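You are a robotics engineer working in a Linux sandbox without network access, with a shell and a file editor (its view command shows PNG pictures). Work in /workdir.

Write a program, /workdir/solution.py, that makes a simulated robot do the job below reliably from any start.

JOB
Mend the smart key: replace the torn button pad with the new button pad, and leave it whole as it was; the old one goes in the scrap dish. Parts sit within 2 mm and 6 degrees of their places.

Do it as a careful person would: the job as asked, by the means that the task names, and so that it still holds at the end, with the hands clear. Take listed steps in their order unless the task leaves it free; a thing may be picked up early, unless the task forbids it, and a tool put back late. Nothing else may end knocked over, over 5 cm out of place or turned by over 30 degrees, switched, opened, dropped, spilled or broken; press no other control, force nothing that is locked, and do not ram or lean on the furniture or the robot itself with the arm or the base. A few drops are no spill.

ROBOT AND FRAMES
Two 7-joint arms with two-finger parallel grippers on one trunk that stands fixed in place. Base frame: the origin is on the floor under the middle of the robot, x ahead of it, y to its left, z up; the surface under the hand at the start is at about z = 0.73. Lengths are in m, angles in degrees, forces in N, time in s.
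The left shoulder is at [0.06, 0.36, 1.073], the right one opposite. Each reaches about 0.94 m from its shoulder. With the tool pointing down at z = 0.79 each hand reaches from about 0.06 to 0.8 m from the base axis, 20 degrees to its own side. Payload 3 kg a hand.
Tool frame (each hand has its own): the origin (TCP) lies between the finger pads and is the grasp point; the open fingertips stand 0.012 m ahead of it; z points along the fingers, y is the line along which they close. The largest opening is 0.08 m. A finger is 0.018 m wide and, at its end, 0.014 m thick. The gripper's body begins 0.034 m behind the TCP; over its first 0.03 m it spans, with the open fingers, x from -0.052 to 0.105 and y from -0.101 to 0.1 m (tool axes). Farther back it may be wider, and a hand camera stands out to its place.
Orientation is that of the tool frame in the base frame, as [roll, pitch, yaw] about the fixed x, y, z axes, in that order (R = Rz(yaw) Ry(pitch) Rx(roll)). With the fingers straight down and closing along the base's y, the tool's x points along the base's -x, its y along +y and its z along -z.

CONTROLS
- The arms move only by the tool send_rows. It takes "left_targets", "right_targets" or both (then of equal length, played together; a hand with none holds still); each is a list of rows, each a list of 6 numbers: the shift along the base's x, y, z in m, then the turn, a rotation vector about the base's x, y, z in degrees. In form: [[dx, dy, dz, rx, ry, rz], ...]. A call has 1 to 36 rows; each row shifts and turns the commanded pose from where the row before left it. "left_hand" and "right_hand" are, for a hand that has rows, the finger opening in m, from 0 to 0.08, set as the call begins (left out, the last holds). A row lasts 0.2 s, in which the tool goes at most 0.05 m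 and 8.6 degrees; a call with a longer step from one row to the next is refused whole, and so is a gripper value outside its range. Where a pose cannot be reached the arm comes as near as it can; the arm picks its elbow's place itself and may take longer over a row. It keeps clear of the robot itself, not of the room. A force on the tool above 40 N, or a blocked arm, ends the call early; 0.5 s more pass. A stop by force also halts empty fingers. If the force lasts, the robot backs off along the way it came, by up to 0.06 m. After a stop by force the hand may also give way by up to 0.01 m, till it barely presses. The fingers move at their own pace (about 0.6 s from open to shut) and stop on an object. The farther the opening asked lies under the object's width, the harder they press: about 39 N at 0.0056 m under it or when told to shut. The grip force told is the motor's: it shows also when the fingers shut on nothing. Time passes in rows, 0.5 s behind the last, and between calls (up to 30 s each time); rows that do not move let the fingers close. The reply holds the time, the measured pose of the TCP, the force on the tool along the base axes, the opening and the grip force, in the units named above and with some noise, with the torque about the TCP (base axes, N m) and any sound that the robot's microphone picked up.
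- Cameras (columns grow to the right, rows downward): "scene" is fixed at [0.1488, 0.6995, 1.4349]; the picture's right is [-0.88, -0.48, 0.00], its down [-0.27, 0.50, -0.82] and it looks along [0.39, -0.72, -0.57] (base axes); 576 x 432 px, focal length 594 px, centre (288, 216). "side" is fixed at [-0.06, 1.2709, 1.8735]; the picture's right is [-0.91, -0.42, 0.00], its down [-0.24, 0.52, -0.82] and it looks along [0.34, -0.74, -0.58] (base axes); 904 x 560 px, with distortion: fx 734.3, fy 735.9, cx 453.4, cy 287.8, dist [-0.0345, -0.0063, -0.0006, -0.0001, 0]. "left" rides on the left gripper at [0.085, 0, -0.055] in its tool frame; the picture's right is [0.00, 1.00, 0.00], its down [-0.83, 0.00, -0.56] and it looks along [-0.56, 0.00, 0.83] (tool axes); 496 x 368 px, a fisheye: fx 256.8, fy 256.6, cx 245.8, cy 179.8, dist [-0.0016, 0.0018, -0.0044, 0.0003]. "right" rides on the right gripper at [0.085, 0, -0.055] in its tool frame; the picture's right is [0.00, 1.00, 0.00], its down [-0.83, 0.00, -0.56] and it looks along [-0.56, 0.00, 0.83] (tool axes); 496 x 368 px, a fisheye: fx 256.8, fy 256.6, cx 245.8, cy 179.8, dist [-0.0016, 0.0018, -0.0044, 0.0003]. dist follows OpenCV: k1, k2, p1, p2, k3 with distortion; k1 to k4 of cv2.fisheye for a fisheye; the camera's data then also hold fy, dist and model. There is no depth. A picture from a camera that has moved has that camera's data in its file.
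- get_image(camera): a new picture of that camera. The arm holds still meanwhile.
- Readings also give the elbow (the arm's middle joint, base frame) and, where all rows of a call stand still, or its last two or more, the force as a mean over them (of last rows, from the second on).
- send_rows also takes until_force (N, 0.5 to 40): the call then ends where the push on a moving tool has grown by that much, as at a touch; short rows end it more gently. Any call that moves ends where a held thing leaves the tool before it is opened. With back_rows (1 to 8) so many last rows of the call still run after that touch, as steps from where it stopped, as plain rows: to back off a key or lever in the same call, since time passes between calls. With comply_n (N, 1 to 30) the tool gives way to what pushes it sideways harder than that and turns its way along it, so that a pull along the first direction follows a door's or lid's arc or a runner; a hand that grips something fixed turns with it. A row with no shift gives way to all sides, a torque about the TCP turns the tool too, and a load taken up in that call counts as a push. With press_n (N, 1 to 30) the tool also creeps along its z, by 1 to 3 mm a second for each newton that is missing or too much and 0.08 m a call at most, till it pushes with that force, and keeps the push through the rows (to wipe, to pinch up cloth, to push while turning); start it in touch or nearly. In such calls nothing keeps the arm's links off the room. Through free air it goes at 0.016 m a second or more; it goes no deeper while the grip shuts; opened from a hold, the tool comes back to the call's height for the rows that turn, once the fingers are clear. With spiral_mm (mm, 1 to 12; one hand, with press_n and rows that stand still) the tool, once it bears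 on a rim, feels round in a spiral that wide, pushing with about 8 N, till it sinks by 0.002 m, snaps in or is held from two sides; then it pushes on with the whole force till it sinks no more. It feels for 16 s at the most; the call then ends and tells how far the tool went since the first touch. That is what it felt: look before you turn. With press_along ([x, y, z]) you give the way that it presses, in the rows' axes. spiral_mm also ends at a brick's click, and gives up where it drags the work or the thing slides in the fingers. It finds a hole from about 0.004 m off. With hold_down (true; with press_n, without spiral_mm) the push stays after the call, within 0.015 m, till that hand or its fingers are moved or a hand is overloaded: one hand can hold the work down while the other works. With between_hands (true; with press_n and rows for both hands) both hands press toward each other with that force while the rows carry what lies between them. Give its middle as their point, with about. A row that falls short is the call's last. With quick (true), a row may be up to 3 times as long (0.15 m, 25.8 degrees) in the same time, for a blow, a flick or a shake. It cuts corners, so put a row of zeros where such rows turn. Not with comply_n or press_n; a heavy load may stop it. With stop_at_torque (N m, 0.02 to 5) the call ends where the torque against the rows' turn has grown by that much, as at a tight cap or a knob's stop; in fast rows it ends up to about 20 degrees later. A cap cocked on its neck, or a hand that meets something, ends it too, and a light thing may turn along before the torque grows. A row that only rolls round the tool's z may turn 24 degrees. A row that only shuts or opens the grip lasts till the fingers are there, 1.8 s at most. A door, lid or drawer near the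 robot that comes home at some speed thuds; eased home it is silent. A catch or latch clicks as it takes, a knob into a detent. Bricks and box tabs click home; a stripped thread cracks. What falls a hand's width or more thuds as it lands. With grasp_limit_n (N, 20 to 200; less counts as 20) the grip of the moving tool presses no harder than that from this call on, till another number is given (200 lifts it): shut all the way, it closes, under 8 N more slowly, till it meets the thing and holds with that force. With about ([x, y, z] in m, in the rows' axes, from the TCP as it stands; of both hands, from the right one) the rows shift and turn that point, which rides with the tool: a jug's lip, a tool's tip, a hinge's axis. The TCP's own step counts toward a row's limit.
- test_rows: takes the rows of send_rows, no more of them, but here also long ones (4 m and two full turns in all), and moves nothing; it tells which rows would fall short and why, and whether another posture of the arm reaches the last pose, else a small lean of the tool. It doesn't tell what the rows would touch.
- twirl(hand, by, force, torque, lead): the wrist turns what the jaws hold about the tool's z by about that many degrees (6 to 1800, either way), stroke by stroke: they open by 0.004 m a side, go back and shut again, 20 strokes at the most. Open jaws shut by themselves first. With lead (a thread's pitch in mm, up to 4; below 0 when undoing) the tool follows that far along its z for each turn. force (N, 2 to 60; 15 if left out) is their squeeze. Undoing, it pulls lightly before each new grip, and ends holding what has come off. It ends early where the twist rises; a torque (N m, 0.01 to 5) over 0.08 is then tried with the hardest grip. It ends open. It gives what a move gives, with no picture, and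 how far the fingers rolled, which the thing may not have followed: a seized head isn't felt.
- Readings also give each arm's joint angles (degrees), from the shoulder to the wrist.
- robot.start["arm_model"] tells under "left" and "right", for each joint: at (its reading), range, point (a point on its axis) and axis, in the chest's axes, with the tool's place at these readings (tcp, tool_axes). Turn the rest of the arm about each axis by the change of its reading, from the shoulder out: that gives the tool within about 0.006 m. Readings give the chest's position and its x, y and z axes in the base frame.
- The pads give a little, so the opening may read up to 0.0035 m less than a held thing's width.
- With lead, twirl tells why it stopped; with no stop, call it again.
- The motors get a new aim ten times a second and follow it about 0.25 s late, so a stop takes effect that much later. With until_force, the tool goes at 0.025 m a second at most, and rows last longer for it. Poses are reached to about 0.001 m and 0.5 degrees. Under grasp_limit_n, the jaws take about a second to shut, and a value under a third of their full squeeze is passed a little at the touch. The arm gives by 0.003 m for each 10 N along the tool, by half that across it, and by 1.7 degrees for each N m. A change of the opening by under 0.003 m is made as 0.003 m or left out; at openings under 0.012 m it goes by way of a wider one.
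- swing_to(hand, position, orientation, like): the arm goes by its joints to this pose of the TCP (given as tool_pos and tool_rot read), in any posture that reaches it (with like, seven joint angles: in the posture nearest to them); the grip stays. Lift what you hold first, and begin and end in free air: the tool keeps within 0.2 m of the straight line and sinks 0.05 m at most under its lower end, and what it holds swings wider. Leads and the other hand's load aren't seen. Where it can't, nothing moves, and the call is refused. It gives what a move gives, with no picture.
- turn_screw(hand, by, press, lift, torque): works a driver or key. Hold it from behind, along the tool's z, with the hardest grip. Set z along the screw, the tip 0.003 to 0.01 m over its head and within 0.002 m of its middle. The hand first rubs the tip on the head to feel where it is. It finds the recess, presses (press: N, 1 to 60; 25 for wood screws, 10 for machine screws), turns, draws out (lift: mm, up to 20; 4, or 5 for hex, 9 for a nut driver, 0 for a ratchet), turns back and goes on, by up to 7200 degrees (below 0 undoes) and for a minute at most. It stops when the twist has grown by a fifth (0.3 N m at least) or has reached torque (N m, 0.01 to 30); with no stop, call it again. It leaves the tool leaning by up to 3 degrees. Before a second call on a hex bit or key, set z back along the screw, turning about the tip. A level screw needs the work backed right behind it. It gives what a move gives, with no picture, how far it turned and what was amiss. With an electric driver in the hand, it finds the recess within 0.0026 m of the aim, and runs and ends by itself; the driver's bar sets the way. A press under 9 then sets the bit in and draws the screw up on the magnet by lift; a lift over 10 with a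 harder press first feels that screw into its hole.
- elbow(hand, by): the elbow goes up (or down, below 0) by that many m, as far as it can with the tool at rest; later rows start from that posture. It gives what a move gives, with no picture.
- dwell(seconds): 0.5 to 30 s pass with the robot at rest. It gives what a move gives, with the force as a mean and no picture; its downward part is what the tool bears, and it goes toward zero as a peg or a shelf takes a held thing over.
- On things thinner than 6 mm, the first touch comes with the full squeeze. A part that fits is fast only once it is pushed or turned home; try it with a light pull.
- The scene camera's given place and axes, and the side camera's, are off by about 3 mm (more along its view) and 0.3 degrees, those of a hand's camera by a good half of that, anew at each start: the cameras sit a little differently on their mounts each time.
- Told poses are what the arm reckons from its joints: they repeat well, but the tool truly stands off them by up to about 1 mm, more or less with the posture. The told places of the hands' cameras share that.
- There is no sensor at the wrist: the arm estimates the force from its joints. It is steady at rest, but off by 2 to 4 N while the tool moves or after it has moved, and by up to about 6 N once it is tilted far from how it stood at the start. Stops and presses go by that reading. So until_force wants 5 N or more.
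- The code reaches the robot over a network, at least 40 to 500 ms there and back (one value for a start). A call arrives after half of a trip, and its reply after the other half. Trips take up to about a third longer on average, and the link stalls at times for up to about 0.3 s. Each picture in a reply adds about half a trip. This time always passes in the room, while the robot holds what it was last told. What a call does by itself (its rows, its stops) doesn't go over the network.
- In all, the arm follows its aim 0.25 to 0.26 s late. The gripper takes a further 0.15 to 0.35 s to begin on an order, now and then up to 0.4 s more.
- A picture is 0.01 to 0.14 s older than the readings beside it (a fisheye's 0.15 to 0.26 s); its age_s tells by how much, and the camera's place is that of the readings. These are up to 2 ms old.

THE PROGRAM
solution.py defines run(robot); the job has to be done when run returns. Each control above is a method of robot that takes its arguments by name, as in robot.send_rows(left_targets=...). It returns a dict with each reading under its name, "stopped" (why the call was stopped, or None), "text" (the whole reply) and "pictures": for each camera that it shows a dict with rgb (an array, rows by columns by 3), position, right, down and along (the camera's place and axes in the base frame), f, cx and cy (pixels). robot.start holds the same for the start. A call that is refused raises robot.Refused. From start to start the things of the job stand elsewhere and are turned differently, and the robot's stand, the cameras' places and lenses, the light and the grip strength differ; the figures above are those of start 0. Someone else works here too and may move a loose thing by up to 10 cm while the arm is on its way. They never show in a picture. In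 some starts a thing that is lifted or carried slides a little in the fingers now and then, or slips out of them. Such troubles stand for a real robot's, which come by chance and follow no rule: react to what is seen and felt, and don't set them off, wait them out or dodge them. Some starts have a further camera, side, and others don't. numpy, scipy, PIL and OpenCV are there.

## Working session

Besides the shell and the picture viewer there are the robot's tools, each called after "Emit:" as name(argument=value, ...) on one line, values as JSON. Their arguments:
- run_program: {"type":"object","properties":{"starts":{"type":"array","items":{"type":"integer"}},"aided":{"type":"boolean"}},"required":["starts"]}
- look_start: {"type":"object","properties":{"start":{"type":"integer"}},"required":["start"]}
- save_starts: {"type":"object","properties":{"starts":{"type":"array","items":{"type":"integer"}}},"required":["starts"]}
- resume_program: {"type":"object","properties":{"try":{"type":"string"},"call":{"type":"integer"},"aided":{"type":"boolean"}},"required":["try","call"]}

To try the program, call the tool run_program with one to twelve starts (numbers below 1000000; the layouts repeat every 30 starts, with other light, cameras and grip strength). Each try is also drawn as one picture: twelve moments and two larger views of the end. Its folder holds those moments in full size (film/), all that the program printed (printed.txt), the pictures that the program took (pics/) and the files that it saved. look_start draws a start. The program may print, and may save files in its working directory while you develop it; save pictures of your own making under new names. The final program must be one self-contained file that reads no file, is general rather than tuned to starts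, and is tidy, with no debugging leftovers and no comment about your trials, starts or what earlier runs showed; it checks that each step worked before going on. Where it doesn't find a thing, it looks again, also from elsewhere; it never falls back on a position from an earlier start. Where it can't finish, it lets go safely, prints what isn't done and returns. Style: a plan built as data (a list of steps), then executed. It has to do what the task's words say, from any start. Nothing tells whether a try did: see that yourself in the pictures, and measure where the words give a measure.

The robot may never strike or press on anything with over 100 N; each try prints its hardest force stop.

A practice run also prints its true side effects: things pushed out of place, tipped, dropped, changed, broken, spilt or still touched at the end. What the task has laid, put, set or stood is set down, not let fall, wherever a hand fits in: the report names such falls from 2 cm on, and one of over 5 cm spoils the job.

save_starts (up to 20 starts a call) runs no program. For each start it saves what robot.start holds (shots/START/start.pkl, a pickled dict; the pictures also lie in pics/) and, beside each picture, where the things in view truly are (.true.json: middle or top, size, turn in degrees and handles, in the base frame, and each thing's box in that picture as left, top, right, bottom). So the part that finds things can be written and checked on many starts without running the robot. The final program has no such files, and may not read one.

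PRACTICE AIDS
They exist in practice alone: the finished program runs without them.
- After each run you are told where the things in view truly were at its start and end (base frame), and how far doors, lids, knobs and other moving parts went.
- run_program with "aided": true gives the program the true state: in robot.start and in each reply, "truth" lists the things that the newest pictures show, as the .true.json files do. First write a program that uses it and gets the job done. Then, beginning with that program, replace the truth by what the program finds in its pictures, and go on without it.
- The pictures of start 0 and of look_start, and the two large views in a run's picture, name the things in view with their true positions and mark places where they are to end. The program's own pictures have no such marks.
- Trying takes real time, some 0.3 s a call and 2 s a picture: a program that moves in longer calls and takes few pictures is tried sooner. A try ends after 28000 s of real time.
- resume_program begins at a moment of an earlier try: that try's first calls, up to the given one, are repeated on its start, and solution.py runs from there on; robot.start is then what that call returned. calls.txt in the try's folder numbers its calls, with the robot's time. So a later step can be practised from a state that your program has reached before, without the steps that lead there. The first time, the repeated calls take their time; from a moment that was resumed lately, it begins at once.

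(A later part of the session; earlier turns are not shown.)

```bash
cd /workdir && cat build.sh && wc -l src/*.py && cat src/a_vision.py
```

```text
#!/bin/bash
# build.sh dev|final
cd /workdir
if [ "$1" = final ]; then cat src/a_vision.py src/b_motion.py | grep -v '#DEV$' > solution.py; else cat src/a_vision.py src/b_motion.py src/c_dev.py > solution.py; fi
python3 -m py_compile solution.py && wc -l solution.py
  325 src/a_vision.py
  709 src/b_motion.py
   47 src/c_dev.py
    5 src/x_apart.py
   24 src/x_drop.py
   35 src/x_pull.py
 1145 total
"""Mend the smart key: swap its torn button pad for the new one and close it again.

Lengths are in mm and angles in degrees. A pose is a 4 x 4 matrix in the base frame. The frame of
a part has its origin in the middle of its top face, x along it toward the key's loop and z up.
"""
from contextlib import suppress
from dataclasses import dataclass, replace
from itertools import chain, product

import cv2
import numpy as np
from numpy.linalg import inv, norm
from scipy.ndimage import gaussian_filter1d
from scipy.spatial.transform import Rotation


# ------------------------------------------------------------------------------------------ poses

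def shift(x=0.0, y=0.0, z=0.0):
    pose = np.eye(4)
    pose[:3, 3] = x, y, z
    return pose


def turn(x=0.0, y=0.0, z=0.0):
    pose = np.eye(4)
    pose[:3, :3] = Rotation.from_rotvec([x, y, z], degrees=True).as_matrix()
    return pose


def offset(six):
    return shift(*six[:3]) @ turn(*six[3:])


def as_six(pose):
    return np.r_[pose[:3, 3], Rotation.from_matrix(pose[:3, :3]).as_rotvec(degrees=True)]


def apply(pose, points):
    return points @ pose[:3, :3].T + pose[:3, 3]


def heading(pose):
    return np.degrees(np.arctan2(pose[1, 0], pose[0, 0]))


def tilt(pose):
    return np.degrees(np.arccos(np.clip(pose[2, 2], -1, 1)))


def wrap(angle, period=360):
    return (angle + period / 2) % period - period / 2


def level(pose, z=None):
    """The pose laid flat, at height z if one is given."""
    return shift(pose[0, 3], pose[1, 3], pose[2, 3] if z is None else z) @ turn(z=heading(pose))


def unit(vectors):
    return vectors / (norm(vectors, axis=-1, keepdims=True) + 1e-9)


DOWN = turn(y=180)  # the tool over a part: fingers across it, camera behind it
MOUNT = shift(85, 0, -55) @ turn(y=-34.27) @ turn(z=90)  # a hand's camera in its tool frame


# ----------------------------------------------------------------------------------------- shapes

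LIGHTER, DARKER, ANY = (1, 1, 1), (-1, -1, -1), (0, 0, 0)  # steps of colour across an edge
LESS_RED, LESS_GREEN, LESS_BLUE, GREENER = (-1, 1, 0), (1, -2, 1), (1, 0, -1), (-1, 2, -1)


def outline(length, width, radius, outward, x=0.0, z=0.0, near=np.nan, far=0.0, pitch=2.5):
    """Edge samples of a rounded rectangle: rows of x, y, far z, near z, direction, colour step.

    `near` and `far` tell how far above z the edge shows on the side that faces the camera and on
    the other; NaN is an edge that cannot be trusted. `outward` is how the colour changes there.
    """
    a, b = length / 2 - radius, width / 2 - radius

    def spread(size):
        count = int(round(size / pitch))
        return (np.arange(count) + 0.5) / max(count, 1)

    quarter = [(a * t, b + radius, 0, 1) for t in spread(a)]
    quarter += [(a + radius, b * t, 1, 0) for t in spread(b)]
    quarter += [(a + radius * np.cos(t), b + radius * np.sin(t), np.cos(t), np.sin(t))
                for t in spread(radius * np.pi / 2) * np.pi / 2]
    return np.array([(x + i * px, j * py, z + far, z + near, j * ny, -i * nx, 0, *outward)
                     for px, py, nx, ny in quarter for i in (1, -1) for j in (1, -1)])


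def finger_edges(gap):
    """Edge samples of the two dark finger pads, in the tool frame."""
    rows = []
    for side in (1, -1):
        for start, end in np.array(FINGER_PAD) + (0, gap / 2, 0):
            start, end = (start, end) if side > 0 else (end * (1, -1, 1), start * (1, -1, 1))
            for x, y, z in np.linspace(start, end, int(norm(end - start))):
                rows.append((x, y, z, z, *unit(end - start), *LIGHTER))
    return np.array(rows)


@dataclass(frozen=True, eq=False)
class Shape:
    name: str
    edges: np.ndarray
    size: tuple  # length, width, height
    tint: tuple  # bounds of log(red / green) and of log(blue / green) on the top face
    period: int = 180  # the turn after which it looks the same

    @property
    def corners(self):
        length, width, height = self.size
        return np.array([*product((-length / 2, length / 2), (-width / 2, width / 2), (0, -height))])


FINGER_PAD = (((9.1, 2, 9.2), (9.1, 8, 9.2)), ((9.1, 9.15, 7.7), (9.1, 9.25, -4.1)),
              ((7.1, 7.85, -6.1), (-7.1, 7.85, -6.1)), ((-9.1, 7, -5.35), (-9.1, 2, -5.35)))
NEUTRAL = (-0.2, 0.3, -0.3, 0.2)
DOTS = np.vstack([outline(4.7, 4.7, 2.35, LIGHTER, x=x, near=0, pitch=1.3) for x in (-17, 0, 17)])
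HOLES = np.vstack([outline(11, 18, 2.7, DARKER, x=x, z=-7.5, near=0, far=-1.9) for x in (-17, 0, 17)])
WINDOW = outline(19, 19, 0.5, LIGHTER, x=19, near=0)
CONTACT = outline(12.1, 12.1, 6.05, GREENER, x=-14, near=0, pitch=1.5)
CHIP = outline(16, 16, 0.5, ANY, x=19, z=2.4, near=0, pitch=2)
RIM = np.array([row for row in outline(84, 41.7, 12.1, LIGHTER) if abs(row[0]) > 17])
LOOP = np.vstack([[row for row in outline(40, 26, 4, ANY, x=35, z=-9) if row[0] > 45],
                  outline(5, 13, 2, ANY, x=49, z=-9, near=0, pitch=1.5)])

KEY = Shape("key", outline(84, 41.9, 12.4, ANY), (84, 42, 19), NEUTRAL)
COVER = Shape("cover", outline(84, 41.9, 12.4, ANY, near=-8.6), (84, 42, 16), NEUTRAL)
SHELL = Shape("shell", RIM, (84, 42, 10), (-9, 9, -9, 9))
EMPTY_SHELL = replace(SHELL, name="empty shell", edges=np.vstack([RIM, HOLES]))
CARRIER = Shape("carrier", np.vstack([outline(77, 35.2, 8.7, DARKER, near=-2.1), WINDOW]),
                (77, 35, 2.1), NEUTRAL, 360)
STACK = replace(CARRIER, size=(77, 35, 4))  # the carrier with the board under it
BOARD = Shape("board", np.vstack([outline(77, 35, 8.7, LESS_GREEN, near=-1.7), CONTACT, CHIP]),
              (77, 35, 1.7), (-2, -0.4, -1, -0.15), 360)
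OLD_PAD = Shape("torn pad", np.vstack([outline(56, 28.1, 4.3, ANY), DOTS]),
                (56, 28, 6.5), (0.0, 0.35, -0.9, -0.28))
NEW_PAD = Shape("new pad", np.vstack([outline(56, 28.1, 4.3, LESS_BLUE, near=-3.9), DOTS]),
                (56, 28, 6.5), (-1.2, -0.18, 0.22, 1.2))
SQUEEZED_OLD_PAD = replace(OLD_PAD, edges=np.vstack([outline(56, 27.3, 4.3, ANY, near=-3.9), DOTS]))
SQUEEZED_NEW_PAD = replace(NEW_PAD, edges=np.vstack([outline(56, 27.3, 4.3, LESS_BLUE, near=-3.9), DOTS]))
DISH = Shape("scrap dish", outline(97.3, 67.3, 8, LESS_RED, near=-19.5, pitch=3),
             (100, 70, 20), (0.5, 3, -2, 0.1))


# ----------------------------------------------------------------------------------------- seeing

class View:
    """A picture of a hand's camera, with the state of that hand."""

    def __init__(self, picture, tool, gap, mount):
        self.rgb = picture["rgb"].astype(np.float32)
        self.focal = np.array([picture["f"], picture.get("fy", picture["f"])])
        self.centre = np.array([picture["cx"], picture["cy"]])
        self.lens = np.r_[np.asarray(picture["dist"])[::-1], 1]
        self.tool, self.gap = tool, gap
        self.camera = tool @ mount
        self.eye = self.camera[:3, 3]

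    def pixels(self, points):
        local = (points - self.eye) @ self.camera[:3, :3]
        angle = np.arctan2(norm(local[..., :2], axis=-1), local[..., 2])
        radius = angle * np.polyval(self.lens, np.minimum(angle, 1.3) ** 2)
        return self.centre + self.focal * unit(local[..., :2]) * radius[..., None]

    def sample(self, pixels):
        return cv2.remap(self.rgb, pixels.astype(np.float32), None, cv2.INTER_LINEAR,
                         borderMode=cv2.BORDER_REPLICATE)

    def shows(self, points):
        """Which points are in the picture and not behind the hand."""
        pixels = self.pixels(points)
        shown = np.all((pixels > 4) & (pixels < np.array(self.rgb.shape[1::-1]) - 5), axis=-1)
        shown &= norm(pixels - self.centre, axis=-1) < 255
        eye = apply(inv(self.tool), self.eye)
        rays = apply(inv(self.tool), points) - eye
        for x in (10, 0, -10):
            share = (x - eye[0]) / np.minimum(rays[..., 0], -1e-6)
            side = np.abs(eye[1] + share * rays[..., 1]) - self.gap / 2
            depth = eye[2] + share * rays[..., 2]
            flare = np.maximum(-3 - depth, 0)
            finger = (side > -1.5) & (side < 17 + 1.3 * flare) & (depth < 14)
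            shown &= ~((share < 1) & (finger | (depth < -24 - 0.4 * x)))
        return shown

    def flatten(self, plane, half, step):
        """The picture as it falls on the xy-plane of a pose, and which of it can be seen."""
        xs, ys = (step * np.arange(-int(h / step), int(h / step) + 1) for h in half)
        points = apply(plane, np.stack(np.broadcast_arrays(xs, ys[:, None], 0.0), axis=-1))
        return self.sample(self.pixels(points)), self.shows(points)

    def find_edges(self, edges, pose, reach, on_hand=False):
        """Look for each edge sample within `reach` pixels of where the pose puts it."""
        eye = apply(inv(pose), self.eye)
        near = (eye[1] - edges[:, 1]) * edges[:, 4] > (eye[0] - edges[:, 0]) * edges[:, 5]
        points = np.c_[edges[:, :2], np.where(near, edges[:, 3], edges[:, 2])]
        usable = np.isfinite(points[:, 2])
        if not on_hand:
            usable &= self.shows(apply(pose, np.nan_to_num(points)))
        points, edges = points[usable], edges[usable]
        if not len(points):
            return points, np.zeros((0, 2)), np.zeros((0, 2)), np.zeros(0)
        at = self.pixels(apply(pose, points))
        along = unit(self.pixels(apply(pose, points + 0.1 * edges[:, 4:7])) - at)
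        across = along[:, ::-1] * (1, -1)
        steps = np.arange(-reach - 2, reach + 2.1, 0.25)
        line = at[:, None] + steps[:, None] * across[:, None]
        profile = sum(self.sample(line + k * along[:, None]) for k in (-1, 0, 1)) / 3
        slope = 4 * gaussian_filter1d(profile, 2.5, axis=1, order=1)
        strength = norm(slope, axis=2) * (np.einsum("nsc,nc->ns", slope, edges[:, 7:]) >= 0)
        left, mid, right = strength[:, :-2], strength[:, 1:-1], strength[:, 2:]
        peaks = (mid > left) & (mid >= right) & (np.abs(steps[1:-1]) <= reach)
        merit = peaks * mid / (1 + (steps[1:-1] / reach) ** 2)
        best = np.arange(len(points)), merit.argmax(axis=1)
        fine = (left - right)[best] / np.minimum(2 * (left - 2 * mid + right)[best], -1e-6)
        found = at + across * (steps[1:-1][best[1]] + 0.25 * np.clip(fine, -1, 1))[:, None]
        contrast = (peaks * mid)[best] / (profile.mean(axis=(1, 2)) + 30)
        return points, found, across, contrast ** 2 / (contrast ** 2 + 0.04 ** 2)


def chroma(rgb):
    logs = np.log(rgb + 4)
    return logs[..., 0] - logs[..., 1], logs[..., 2] - logs[..., 1]


def tinted(rgb, tint):
    red, blue = chroma(rgb)
    return (tint[0] < red) & (red < tint[1]) & (tint[2] < blue) & (blue < tint[3])


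@dataclass
class Fit:
    pose: np.ndarray
    support: float  # the share of the edges in sight that the picture bears out


def best_of(fits, count=None):
    """The best supported fit, or so many of the best."""
    ranked = sorted(fits, key=lambda found: -found.support)
    return ranked[:count] if count else (ranked + [Fit(np.eye(4), 0.0)])[0]


def candidates(view, shape, plane, half, swing=180, count=3):
    """Rough fits of a shape in a plane, within `half` of its origin and `swing` of its heading."""
    step = max(0.7, norm(view.eye - plane[:3, 3]) / view.focal[0])
    border = int(np.hypot(*shape.size[:2]) / 2 / step) + 2
    flat, shown = view.flatten(plane, np.add(half, border * step), step)
    flat = cv2.GaussianBlur(flat, (0, 0), 0.8)
    gx, gy = (cv2.Sobel(np.log(flat + 30), -1, i, 1 - i, scale=1 / 8) for i in (1, 0))
    field = np.dstack([np.sum(gx * gx - gy * gy, axis=2), np.sum(2 * gx * gy, axis=2)])
    field *= (shown / (np.sum(gx * gx + gy * gy, axis=2) + 0.03 ** 2))[..., None]
    colour = np.where(shown, tinted(flat, shape.tint), 0.5).astype(np.float32)
    edges = shape.edges[np.abs(shape.edges[:, 2]) < 5]
    swing = min(swing, shape.period / 2)
    yaws = np.linspace(-swing, swing, 1 + 2 * int(swing * border / 130 + 0.99))
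    scores = []
    for yaw in yaws:
        spin = turn(z=yaw)[:2, :2]
        cells = np.round(edges[:, :2] @ spin.T / step).astype(int) + border
        tx, ty = spin @ edges[:, 4:6].T
        stamp = np.zeros((2 * border + 1, 2 * border + 1, 2), np.float32)
        np.add.at(stamp, (cells[:, 1], cells[:, 0]), np.c_[ty * ty - tx * tx, -2 * tx * ty] / len(edges))
        face = cv2.fillConvexPoly(np.zeros(stamp.shape[:2], np.float32), cv2.convexHull(cells), 1)
        share = cv2.matchTemplate(colour, face / face.sum(), cv2.TM_CCORR)
        scores.append(cv2.matchTemplate(field, stamp, cv2.TM_CCORR) * np.clip(3 * share - 1.2, 0, 1))
    scores, fits = np.array(scores), []
    while len(fits) < count and scores.max() > 0.08:
        k, row, col = np.unravel_index(scores.argmax(), scores.shape)
        x, y = step * (col - scores.shape[2] // 2), step * (row - scores.shape[1] // 2)
        fits.append(Fit(plane @ shift(x, y) @ turn(z=yaws[k]), scores.max()))
        scores[np.abs(wrap(yaws - yaws[k], shape.period)) < 20,
               max(row - 4, 0):row + 5, max(col - 4, 0):col + 5] = 0
    return fits


def fit(view, edges, start, spread, prior=None, on_hand=False):
    """Fit a pose to the edges in a view, beginning at `start`.

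    `spread` is how far the six numbers of the pose may be expected to lie from `prior`.
    """
    prior = start if prior is None else prior
    x, stiffness = as_six(inv(prior) @ start), np.power(spread, -2.0)

    def misses(x):
        return np.sum((view.pixels(apply(prior @ offset(x), points)) - found) * across, axis=1)

    for reach in (5, 4, 3, 2, 1.5, 1.5):
        points, found, across, trust = view.find_edges(edges, prior @ offset(x), reach, on_hand)
        miss, move = misses(x), np.zeros(6)
        slopes = np.transpose([(misses(x + d) - miss) / 0.01 for d in 0.01 * np.eye(6)])
        for _ in range(6):
            weighted = slopes.T * trust / (1 + ((miss + slopes @ move) / (0.35 * reach)) ** 2)
            move = np.linalg.solve(weighted @ slopes + np.diag(stiffness), -weighted @ miss - stiffness * x)
        x = x + move
    agreed = np.sum(trust * (np.abs(misses(x)) < 0.8))
    return Fit(prior @ offset(x), agreed / max(len(trust), 0.5 * np.isfinite(edges[:, 2]).sum()))


def true_mount(picture, gap):
    """Where the camera really sits on the hand, from where it sees the fingers."""
    view, origin = View(picture, np.eye(4), gap, MOUNT), shift(*MOUNT[:3, 3])
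    edges = finger_edges(gap)
    edges[:, :4] -= MOUNT[[0, 1, 2, 2], 3]
    best = best_of(fit(view, edges, shift(*start) @ origin, (2, 2, 2, 0.17, 0.17, 0.17), origin, True)
                   for start in product((-4, -2, 0, 2, 4), (-2, 0, 2), (-3, 0, 3)))
    return Fit(origin @ inv(best.pose) @ MOUNT, best.support)


def detect(view, shape, plane, half, spread, swing=180):
    """The best fit of a shape near a plane; its support is zero if nothing is like it."""
    return best_of(fit(view, shape.edges, rough.pose, spread)
                   for rough in candidates(view, shape, plane, half, swing))


def detect_leaning(view, shape, near):
    """The best fit of a shape at any slant, about the line of sight through a pose."""
    sight, slants = unit(near[:3, 3] - view.eye), (-45, -30, -15, 0, 15, 30, 45)
    planes = [shift(*depth * sight) @ level(near) @ turn(x=roll, y=pitch)
              for depth, roll, pitch in product((-12, 0, 12), slants, slants) if np.hypot(roll, pitch) < 50]
    rough = [found for plane in planes for found in candidates(view, shape, plane, (14, 14), 22, 1)]
    return best_of(fit(view, shape.edges, found.pose, (5, 5, 6, 8, 8, 5)) for found in best_of(rough, 12))
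```

```bash
cd /workdir && sed -n 1,420p src/b_motion.py
```

```text
# ----------------------------------------------------------------------------------------- moving

TIP = 12.5  # from the tool's origin to the fingertips
REACH = 780  # how far from its shoulder an upright hand works
STIFFNESS = 2.5  # N for each mm that a blocked hand is sent on
STILL = np.zeros(3)


class Trouble(Exception):
    """Something did not go as it should."""


class Arm:
    def __init__(self, robot, side, readings):
        self.robot, self.side, self.readings = robot, side, readings
        self.sign = 1 if side == "left" else -1
        self.shoulder = np.array([60.0, 360 * self.sign])
        self.mount = None

    @property
    def pose(self):
        position, angles = (self.readings[f"{self.side}_tool_{what}"] for what in ("pos", "rot"))
        pose = shift(*1000 * np.asarray(position))
        pose[:3, :3] = Rotation.from_euler("xyz", angles, degrees=True).as_matrix()
        return pose

    @property
    def gap(self):
        return 1000 * self.readings[f"{self.side}_finger_gap"]

    @property
    def force(self):
        return np.asarray(self.readings[f"{self.side}_ft_force"])

    def call(self, control, **arguments):
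        try:
            reply = control(**arguments)
        except self.robot.Refused as refusal:
            raise Trouble(f"a call was refused: {refusal}") from refusal
        self.readings.update(reply, sounds=f"{self.readings['sounds']} {reply.get('heard') or ''}".strip())
        return reply

    def send(self, rows, opening=None, **options):
        """Play rows of shifts, with or without turns; tells whether a touch asked for ended them."""
        rows = [np.r_[np.divide(row[:3], 1000), row[3:], STILL][:6].tolist() for row in rows]
        options[f"{self.side}_targets"] = rows
        if opening is not None:
            options[f"{self.side}_hand"] = min(opening, 80) / 1000
        reply = self.call(self.robot.send_rows, **options)
        if reply["stopped"] and not ("until_force" in options and "force" in reply["stopped"]):
            raise Trouble(reply["stopped"])
        return bool(reply["stopped"])

    def rows_to(self, goal, pace):
        way = goal[:3, 3] - self.pose[:3, 3]
        spin = as_six(goal @ inv(self.pose))[3:]
        count = min(35, 1 + int(max(norm(way) / pace, norm(spin) / 7)))
        return [np.r_[way, spin] / count] * count

    def move(self, goal, pace=35, opening=None):
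        self.send(self.rows_to(goal, pace) + [STILL], opening)

    def settle(self, goal, within=0.3, pace=12):
        """Move to a pose and correct what is left over."""
        idle = self.force
        self.move(goal, pace)
        for _ in range(4):
            miss = goal[:3, 3] - self.pose[:3, 3]
            if norm(miss * (1, 1, 0.5)) < within and norm(as_six(goal @ inv(self.pose))[3:]) < 0.45:
                return
            if norm(self.force - idle) > 10:
                self.relax(idle)
                break
            self.move(shift(*-0.25 * miss) @ goal)
        if norm(goal[:3, 3] - self.pose[:3, 3]) > 2:
            raise Trouble(f"the {self.side} hand does not get where it should")

    def rise(self, height, pace=12):
        if height > self.pose[2, 3] + 1:
            self.move(shift(z=height - self.pose[2, 3]) @ self.pose, pace)

    def travel(self, goal, over=0, pace=35, opening=None):
        """Go up to the height `over`, across, and down to the goal."""
        self.rise(max(over, goal[2, 3]), pace)
        above = shift(z=max(self.pose[2, 3] - goal[2, 3], 0)) @ goal
        start, end = (wrap(heading(pose @ DOWN) + 90 * self.sign) for pose in (self.pose, goal))
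        if abs(end - start) > 160:
            self.move(shift(*self.pose[:3, 3]) @ turn(z=-90 * self.sign) @ DOWN)
        self.move(above, pace, opening)
        if above[2, 3] > goal[2, 3] + 2:
            self.move(goal, pace)

    def feel(self, goal, force=6, pace=1.0):
        """Creep toward a pose; tells whether the hand met something on the way."""
        return self.send(self.rows_to(goal, pace), until_force=force)

    def push(self, way):
        self.send([np.divide(way, 2)] * 2 + [STILL] * 2)

    def relax(self, idle):
        """Give way until the force on the hand is about what it was when idle."""
        for _ in range(6):
            if norm(self.force - idle) > 4:
                self.push(0.7 * (self.force - idle) / STIFFNESS)

    def grip(self, opening, squeeze=200):
        self.send([STILL] * (5 if opening else 8), opening, grasp_limit_n=squeeze)

    def reachable(self, pose):
        """The pose, drawn toward the shoulder if it lies too far out."""
        out = pose[:2, 3] - self.shoulder
        return shift(*-unit(out) * max(norm(out) - REACH, 0)) @ pose

    def picture(self):
        return self.call(self.robot.get_image, camera=self.side)["pictures"][self.side]

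    def look(self):
        return View(self.picture(), self.pose, self.gap, self.mount)

    def calibrate(self):
        """Find the camera's true place on the hand, moving on while the fingers are hard to see."""
        for _ in range(4):
            found = true_mount(self.picture(), self.gap)
            log("mount", self.side, found.pose[:3, 3] - MOUNT[:3, 3], found.support)  #DEV
            if found.support > 0.8:
                self.mount = found.pose
                return
            self.move(shift(-25, 0, 10) @ self.pose, opening=70)
        raise Trouble(f"the {self.side} camera does not show the fingers")


# ---------------------------------------------------------------------------------------- the job

@dataclass(frozen=True, eq=False)
class Part:
    shape: Shape
    in_hand: Shape
    seat: float  # its top over the shell's rim when it is home
    entry: float  # how far over home it stands when it has missed its seat
    play: float  # how far over home it may stand when it has found it
    bite: tuple  # how far below its top the fingertips go: at least, and where there is room
    slack: float  # how much wider than the part the fingers open
    squeeze: float = 200


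PARTS = {
    "cover": Part(COVER, COVER, 8.8, 7.0, 2.5, (6, 13), 10),
    "stack": Part(STACK, STACK, 0.5, 3.5, 1.2, (3.1, 6.5), 5),
    "carrier": Part(CARRIER, CARRIER, 0.5, 2.0, 1.0, (0.9, 2), 5),
    "board": Part(BOARD, BOARD, -1.6, 3.3, 1.2, (0.7, 3), 5),
    "torn pad": Part(OLD_PAD, SQUEEZED_OLD_PAD, -3.3, 2.6, 1.2, (2, 3.5), 7, 20),
    "new pad": Part(NEW_PAD, SQUEEZED_NEW_PAD, -3.3, 2.6, 1.2, (2, 3.5), 7, 20),
}
TABLE = 730
KEY_TOP = 41  # over the table
LOOKOUTS = ((400, -40), (490, 40), (400, 150), (400, -200), (560, -100), (300, 0))
NUDGES = ((0, 0), (0, 0), (0.9, 0), (-0.9, 0), (0, 0.9), (0, -0.9), (1.8, 0), (-1.8, 0),
          (1, 1), (-1, -1), (1, -1), (-1, 1))
LYING = (5, 5, 3, 2, 2, 5)  # how far a thing may lie from where it was thought to
SEEN, SURE = 0.6, 0.78  # the support from which a fit counts, and from which it ends a search
TRIES = 6


def squared(pose):
    """The pose laid flat and turned by right angles to point away from the robot."""
    return level(pose) @ turn(z=wrap(heading(pose), 90) - heading(pose))


class Job:
    def __init__(self, robot):
        readings = dict(robot.start, sounds="")
        self.work, self.aide = (Arm(robot, side, readings) for side in ("right", "left"))
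        self.overview = []
        self.places = {}  # where each thing was last seen or put
        self.view = None  # the last close look
        self.shell = None
        self.spot = None  # where the part that is being handled can be laid down
        self.held = None  # the part in the working hand
        self.hold = None  # its pose in the tool frame
        self.width = None  # the finger gap on it

    @property
    def table(self):
        return self.places["key"][2, 3] - KEY_TOP

    @property
    def clear(self):
        """The height at which the empty hand passes over the key."""
        return self.table + KEY_TOP + TIP + 12

    @property
    def latched(self):
        """Whether the cover's catches hold, going by the last of their sounds."""
        sounds = self.work.readings["sounds"]
        return sounds.rfind("snap") >= sounds.rfind("pop")

    def home(self, name):
        return self.shell @ shift(z=PARTS[name].seat)

    # looking

    def stand_by(self, arm):
        arm.travel(shift(400, 520 * arm.sign, 1020) @ turn(z=-45 * arm.sign) @ DOWN, opening=80)

    def look_out(self, x, y):
        self.work.travel(shift(x, y, 1020) @ DOWN, opening=80)
        return self.work.look()

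    def look_over(self, pose, ahead=50, height=35):
        goal = level(pose) @ shift(ahead, 0, height) @ DOWN
        goal[2, 3] = max(goal[2, 3], self.clear - 8)
        self.work.travel(self.work.reachable(goal), self.clear, opening=60)
        self.view = self.work.look()
        return self.view

    def measure(self, shape, guess):
        """Look at a thing from close by."""
        view = self.look_over(squared(guess), 0, 70) if shape is DISH else self.look_over(guess)
        found = detect(view, shape, guess, (12, 12), (5, 5, 1, 0.5, 0.5, 5) if shape is DISH else LYING, 15)
        log("close", shape.name, found)  #DEV
        if 0.3 < found.support < SURE and shape.name in PARTS:
            leaning = detect_leaning(view, shape, found.pose)
            log("leaning", leaning)  #DEV
            found = leaning if leaning.support > found.support + 0.05 else found
        return found

    def search(self, shape, last):
        """Likely poses of a thing that is not where it was, from one viewpoint after another."""
        around = [squared(level(pose, self.table)) for pose in (last, self.places["key"])]
        near = ((self.look_over(centre @ turn(z=z), 0, 160), centre, 150)
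                for z in (0, -90 * self.work.sign) for centre in around)
        far = ((self.look_out(x, y), around[1], 300) for x, y in LOOKOUTS)
        for view, centre, half in chain(near, far):
            planes = [centre @ shift(z=shape.size[2] + z) for z in (1, 13, 25)]
            rough = best_of((found for plane in planes
                             for found in candidates(view, shape, plane, (half, half), count=4)
                             if self.may_be(shape, found.pose)), 6)
            fits = [fit(view, shape.edges, each.pose, (5, 5, 6, 3, 3, 5)) for each in rough]
            found = best_of(each for each in fits if self.may_be(shape, each.pose))
            log("search", shape.name, found, rough[:2])  #DEV
            if found.support < SURE and shape.name in PARTS:
                fits += [detect_leaning(view, shape, each.pose) for each in rough[:2]]
                found = best_of(each for each in fits if self.may_be(shape, each.pose))
                log("leaning", found)  #DEV
            if found.support > SEEN - 0.1:
                yield found.pose

    def may_be(self, shape, pose):
        """Rules out what floats or is sunk, and the shell, whose outline is that of the cover."""
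        if shape is COVER and norm((pose - self.shell)[:2, 3]) < 30 and pose[2, 3] < self.shell[2, 3] + 5:
            return False
        return 0 < pose[2, 3] - self.table < KEY_TOP + 25

    def locate(self, shape):
        last = self.places[shape.name]
        for guess in chain([last], self.search(shape, last)):
            for _ in range(3):
                found = self.measure(shape, guess)
                if found.support < SEEN or not self.may_be(shape, found.pose):
                    break
                if norm(found.pose[:3, 3] - guess[:3, 3]) < 10:
                    self.places[shape.name] = found.pose
                    return found.pose
                guess = found.pose
        raise Trouble(f"the {shape.name} is nowhere to be seen")

    def find_room(self, name):
        """Choose a bare place on the mat for a part and the fingers beside it."""
        step, half, mat = 2, 150, level(self.places["key"], self.table + 2)
        cells = (np.add(PARTS[name].shape.size[:2], (24, 48)) // (2 * step) * 2 + 1).astype(int)
        for x, y in LOOKOUTS:
            flat, shown = self.look_out(x, y).flatten(mat, (step * half, step * half), step)
            red, blue = (shade - np.median(shade[half - 40:half + 40, half - 40:half + 40])
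                         for shade in chroma(cv2.GaussianBlur(flat, (0, 0), 1.5)))
            bare = cv2.medianBlur(np.uint8(shown & (blue > 0) & (blue - red > 0.12) & (blue - red < 0.6)), 5)
            rows, columns = np.nonzero(cv2.erode(bare, np.ones(cells[::-1], np.uint8), borderValue=0))
            points = step * np.c_[columns - half, rows - half, 0 * rows]
            out = norm(apply(mat, points)[:, :2] - self.work.shoulder, axis=1)
            if np.any(out < REACH):
                self.spot = mat @ shift(*points[np.argmin(out + 0.3 * np.abs(points[:, 0]))])
                log("spot", self.spot)  #DEV
                return
        raise Trouble(f"there is no room on the mat for the {name}")

    def follow_shell(self, view, shape):
        """The shell has a little play in its holder: see where it stands now."""
        found = fit(view, shape.edges, self.shell, (0.8, 0.8, 0.4, 0.2, 0.2, 1))
        log("shell", shape.name, found)  #DEV
        if found.support > SURE:
            self.shell = level(found.pose)
        return found.support > SEEN

    def is_seated(self, name):
        view, part = self.look_over(self.shell), PARTS[name]
        if name != "cover":
            self.follow_shell(view, SHELL)
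        found = detect(view, part.shape, self.home(name), (10, 10), LYING, 10)
        off = as_six(inv(self.home(name)) @ found.pose)
        log("seated", name, found, off)  #DEV
        if found.support < SEEN:
            return False
        self.places[part.shape.name] = found.pose
        return norm(off[:2]) < 1.8 and abs(off[2]) < part.play + 0.3 and norm(off[3:]) < 3.5

    def under_carrier(self):
        """What shows through the carrier's window: the chip of the "board", the "mat", or neither.

        Where green shows around the carrier, the board is not square under it, so it is neither.
        """
        carrier = self.locate(CARRIER)
        window, plate = (np.median(self.view.flatten(carrier @ shift(x), half, 0.5)[0], axis=(0, 1))
                         for x, half in ((19, (6, 6)), (33, (2, 10))))
        red, blue = np.subtract(chroma(window), chroma(plate))
        around, _ = self.view.flatten(carrier, (50, 28), 1)
        log("under", window[1] / plate[1], blue - red, tinted(around, BOARD.tint).sum())  #DEV
        if 0.22 < window[1] / plate[1] < 0.62 and blue - red < 0.6 and tinted(around, BOARD.tint).sum() < 25:
            return "board" if blue - red < 0.2 else "mat"
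        return None

    def check_hold(self):
        """See how the part lies in the fingers now; tells whether it has slid."""
        shape, view = PARTS[self.held].in_hand, self.work.look()
        expected = view.tool @ self.hold
        firm = detect(view, shape, expected, (8, 2), (2, 0.5, 0.2, 0.3, 0.4, 1), 0)
        loose = best_of(detect(view, shape, expected @ shift(z=z) @ turn(y=y), (12, 2), (4, 1, 3, 1, 6, 1.5), 0)
                        for y, z in product((0, -12, 12), (0, -3, -6)) if -z < PARTS[self.held].bite[1])
        slid = as_six(inv(expected) @ loose.pose)
        log("hold", self.held, "firm", as_six(inv(expected) @ firm.pose), firm.support, "loose", slid, loose.support)  #DEV
        sank = abs(slid[2]) > 1.2 or abs(slid[4]) > 1.8
        found = loose if sank and loose.support > firm.support else firm
        if found.support < SEEN - 0.1:
            raise Trouble(f"the {self.held} cannot be made out in the fingers")
        self.hold = inv(view.tool) @ found.pose
        return norm(found.pose[:3, 3] - expected[:3, 3]) > 1

    # handling

    def is_held_square(self):
        off = as_six(DOWN @ self.hold)
        return abs(off[0]) < 6 and norm(off[3:]) < 6

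    def is_gripping(self):
        return self.held is not None and abs(self.work.gap - self.width) < 3

    def check_grip(self):
        if not self.is_gripping():
            raise Trouble(f"the {self.held} has left the fingers")

    def close_on(self, name, pose, width):
        arm = self.work
        arm.grip(0, PARTS[name].squeeze)
        if not -4.5 < arm.gap - width < 2.5:
            raise Trouble(f"the fingers have not caught the {name}")
        self.held, self.width, self.hold = name, arm.gap, inv(arm.pose) @ pose
        self.hold[1, 3] = 0

    def grasps(self, part, pose):
        """Ways to take a part, best first: a frame on its top, and its width in that frame."""
        length, width, _ = part.shape.size
        to_shell = apply(inv(pose), self.shell[:3, 3])[:2]
        for x in (to_shell[0] if 2 < norm(to_shell) < 15 else 0, 0.3 * length, -0.3 * length):
            yield pose @ shift(x), width
        if length < 70:
            yield pose @ turn(z=90 * np.sign(wrap(45 - heading(pose)))), length

    def pick(self, name):
        part, arm = PARTS[name], self.work
        self.find_room(name)
        pose = self.locate(part.shape)
        stray = tilt(pose) > 5
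        for grasp, width in self.grasps(part, pose):
            on_top = level(grasp) @ shift(z=TIP) @ DOWN
            drop = abs(grasp[2, 1]) * width / 2 if stray else 0
            least, most = np.add(part.bite, (drop, drop + 2 * stray))
            if grasp[2, 3] - least > self.shell[2, 3] - 1:
                most = np.clip(grasp[2, 3] - self.shell[2, 3], least + 0.6, most)
            arm.travel(shift(z=self.clear - on_top[2, 3]) @ on_top, self.clear, opening=width + part.slack + 3 * stray)
            if not arm.feel(shift(z=3) @ on_top, force=8, pace=5) and arm.pose[2, 3] < on_top[2, 3] + 4.5:
                arm.settle(shift(z=3) @ on_top, within=0.5)
                arm.feel(shift(z=-most) @ on_top)
            log("bite", name, on_top[2, 3] - arm.pose[2, 3], least, arm.pose[:2, 3] - on_top[:2, 3])  #DEV
            if on_top[2, 3] - arm.pose[2, 3] > least:
                self.close_on(name, pose, width)
                return
        raise Trouble(f"the fingers do not get down beside the {name}")

    def fetch(self, name):
        """Take a part square in the fingers, laying it flat on the mat first if it lies awkwardly."""
        for _ in range(3):
            self.pick(name)
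            if self.is_held_square():
                return
            self.set_down(self.spot)
        raise Trouble(f"the {name} cannot be taken square")

    def carry(self, goal):
        """Take the held part to a pose, just high enough to pass over the shell."""
        part, arm = PARTS[self.held], self.work
        hand = goal @ inv(self.hold)
        hanging = max(TIP, *(tool[2, 3] - apply(tool @ self.hold, part.shape.corners)[:, 2].min()
                             for tool in (arm.pose, hand)))
        over = self.shell[2, 3] + part.entry + 4 + hanging
        arm.rise(over, pace=5)
        self.check_grip()
        arm.travel(hand, over, pace=15)
        self.check_grip()

    def release(self):
        self.places[PARTS[self.held].shape.name], self.held = self.work.pose @ self.hold, None
        self.work.grip(self.work.gap + 5)
        self.work.rise(self.clear)

    def resting(self, spot):
        """The pose in which the held part meets a surface, with the hand leaning little."""
        upright = DOWN @ self.hold
        lean = as_six(inv(level(upright)) @ upright)[3:]
        pose = spot @ turn(*unit(lean) * max(norm(lean) - 12, 0))
        return shift(z=spot[2, 3] - apply(pose, PARTS[self.held].shape.corners)[:, 2].min()) @ pose
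```

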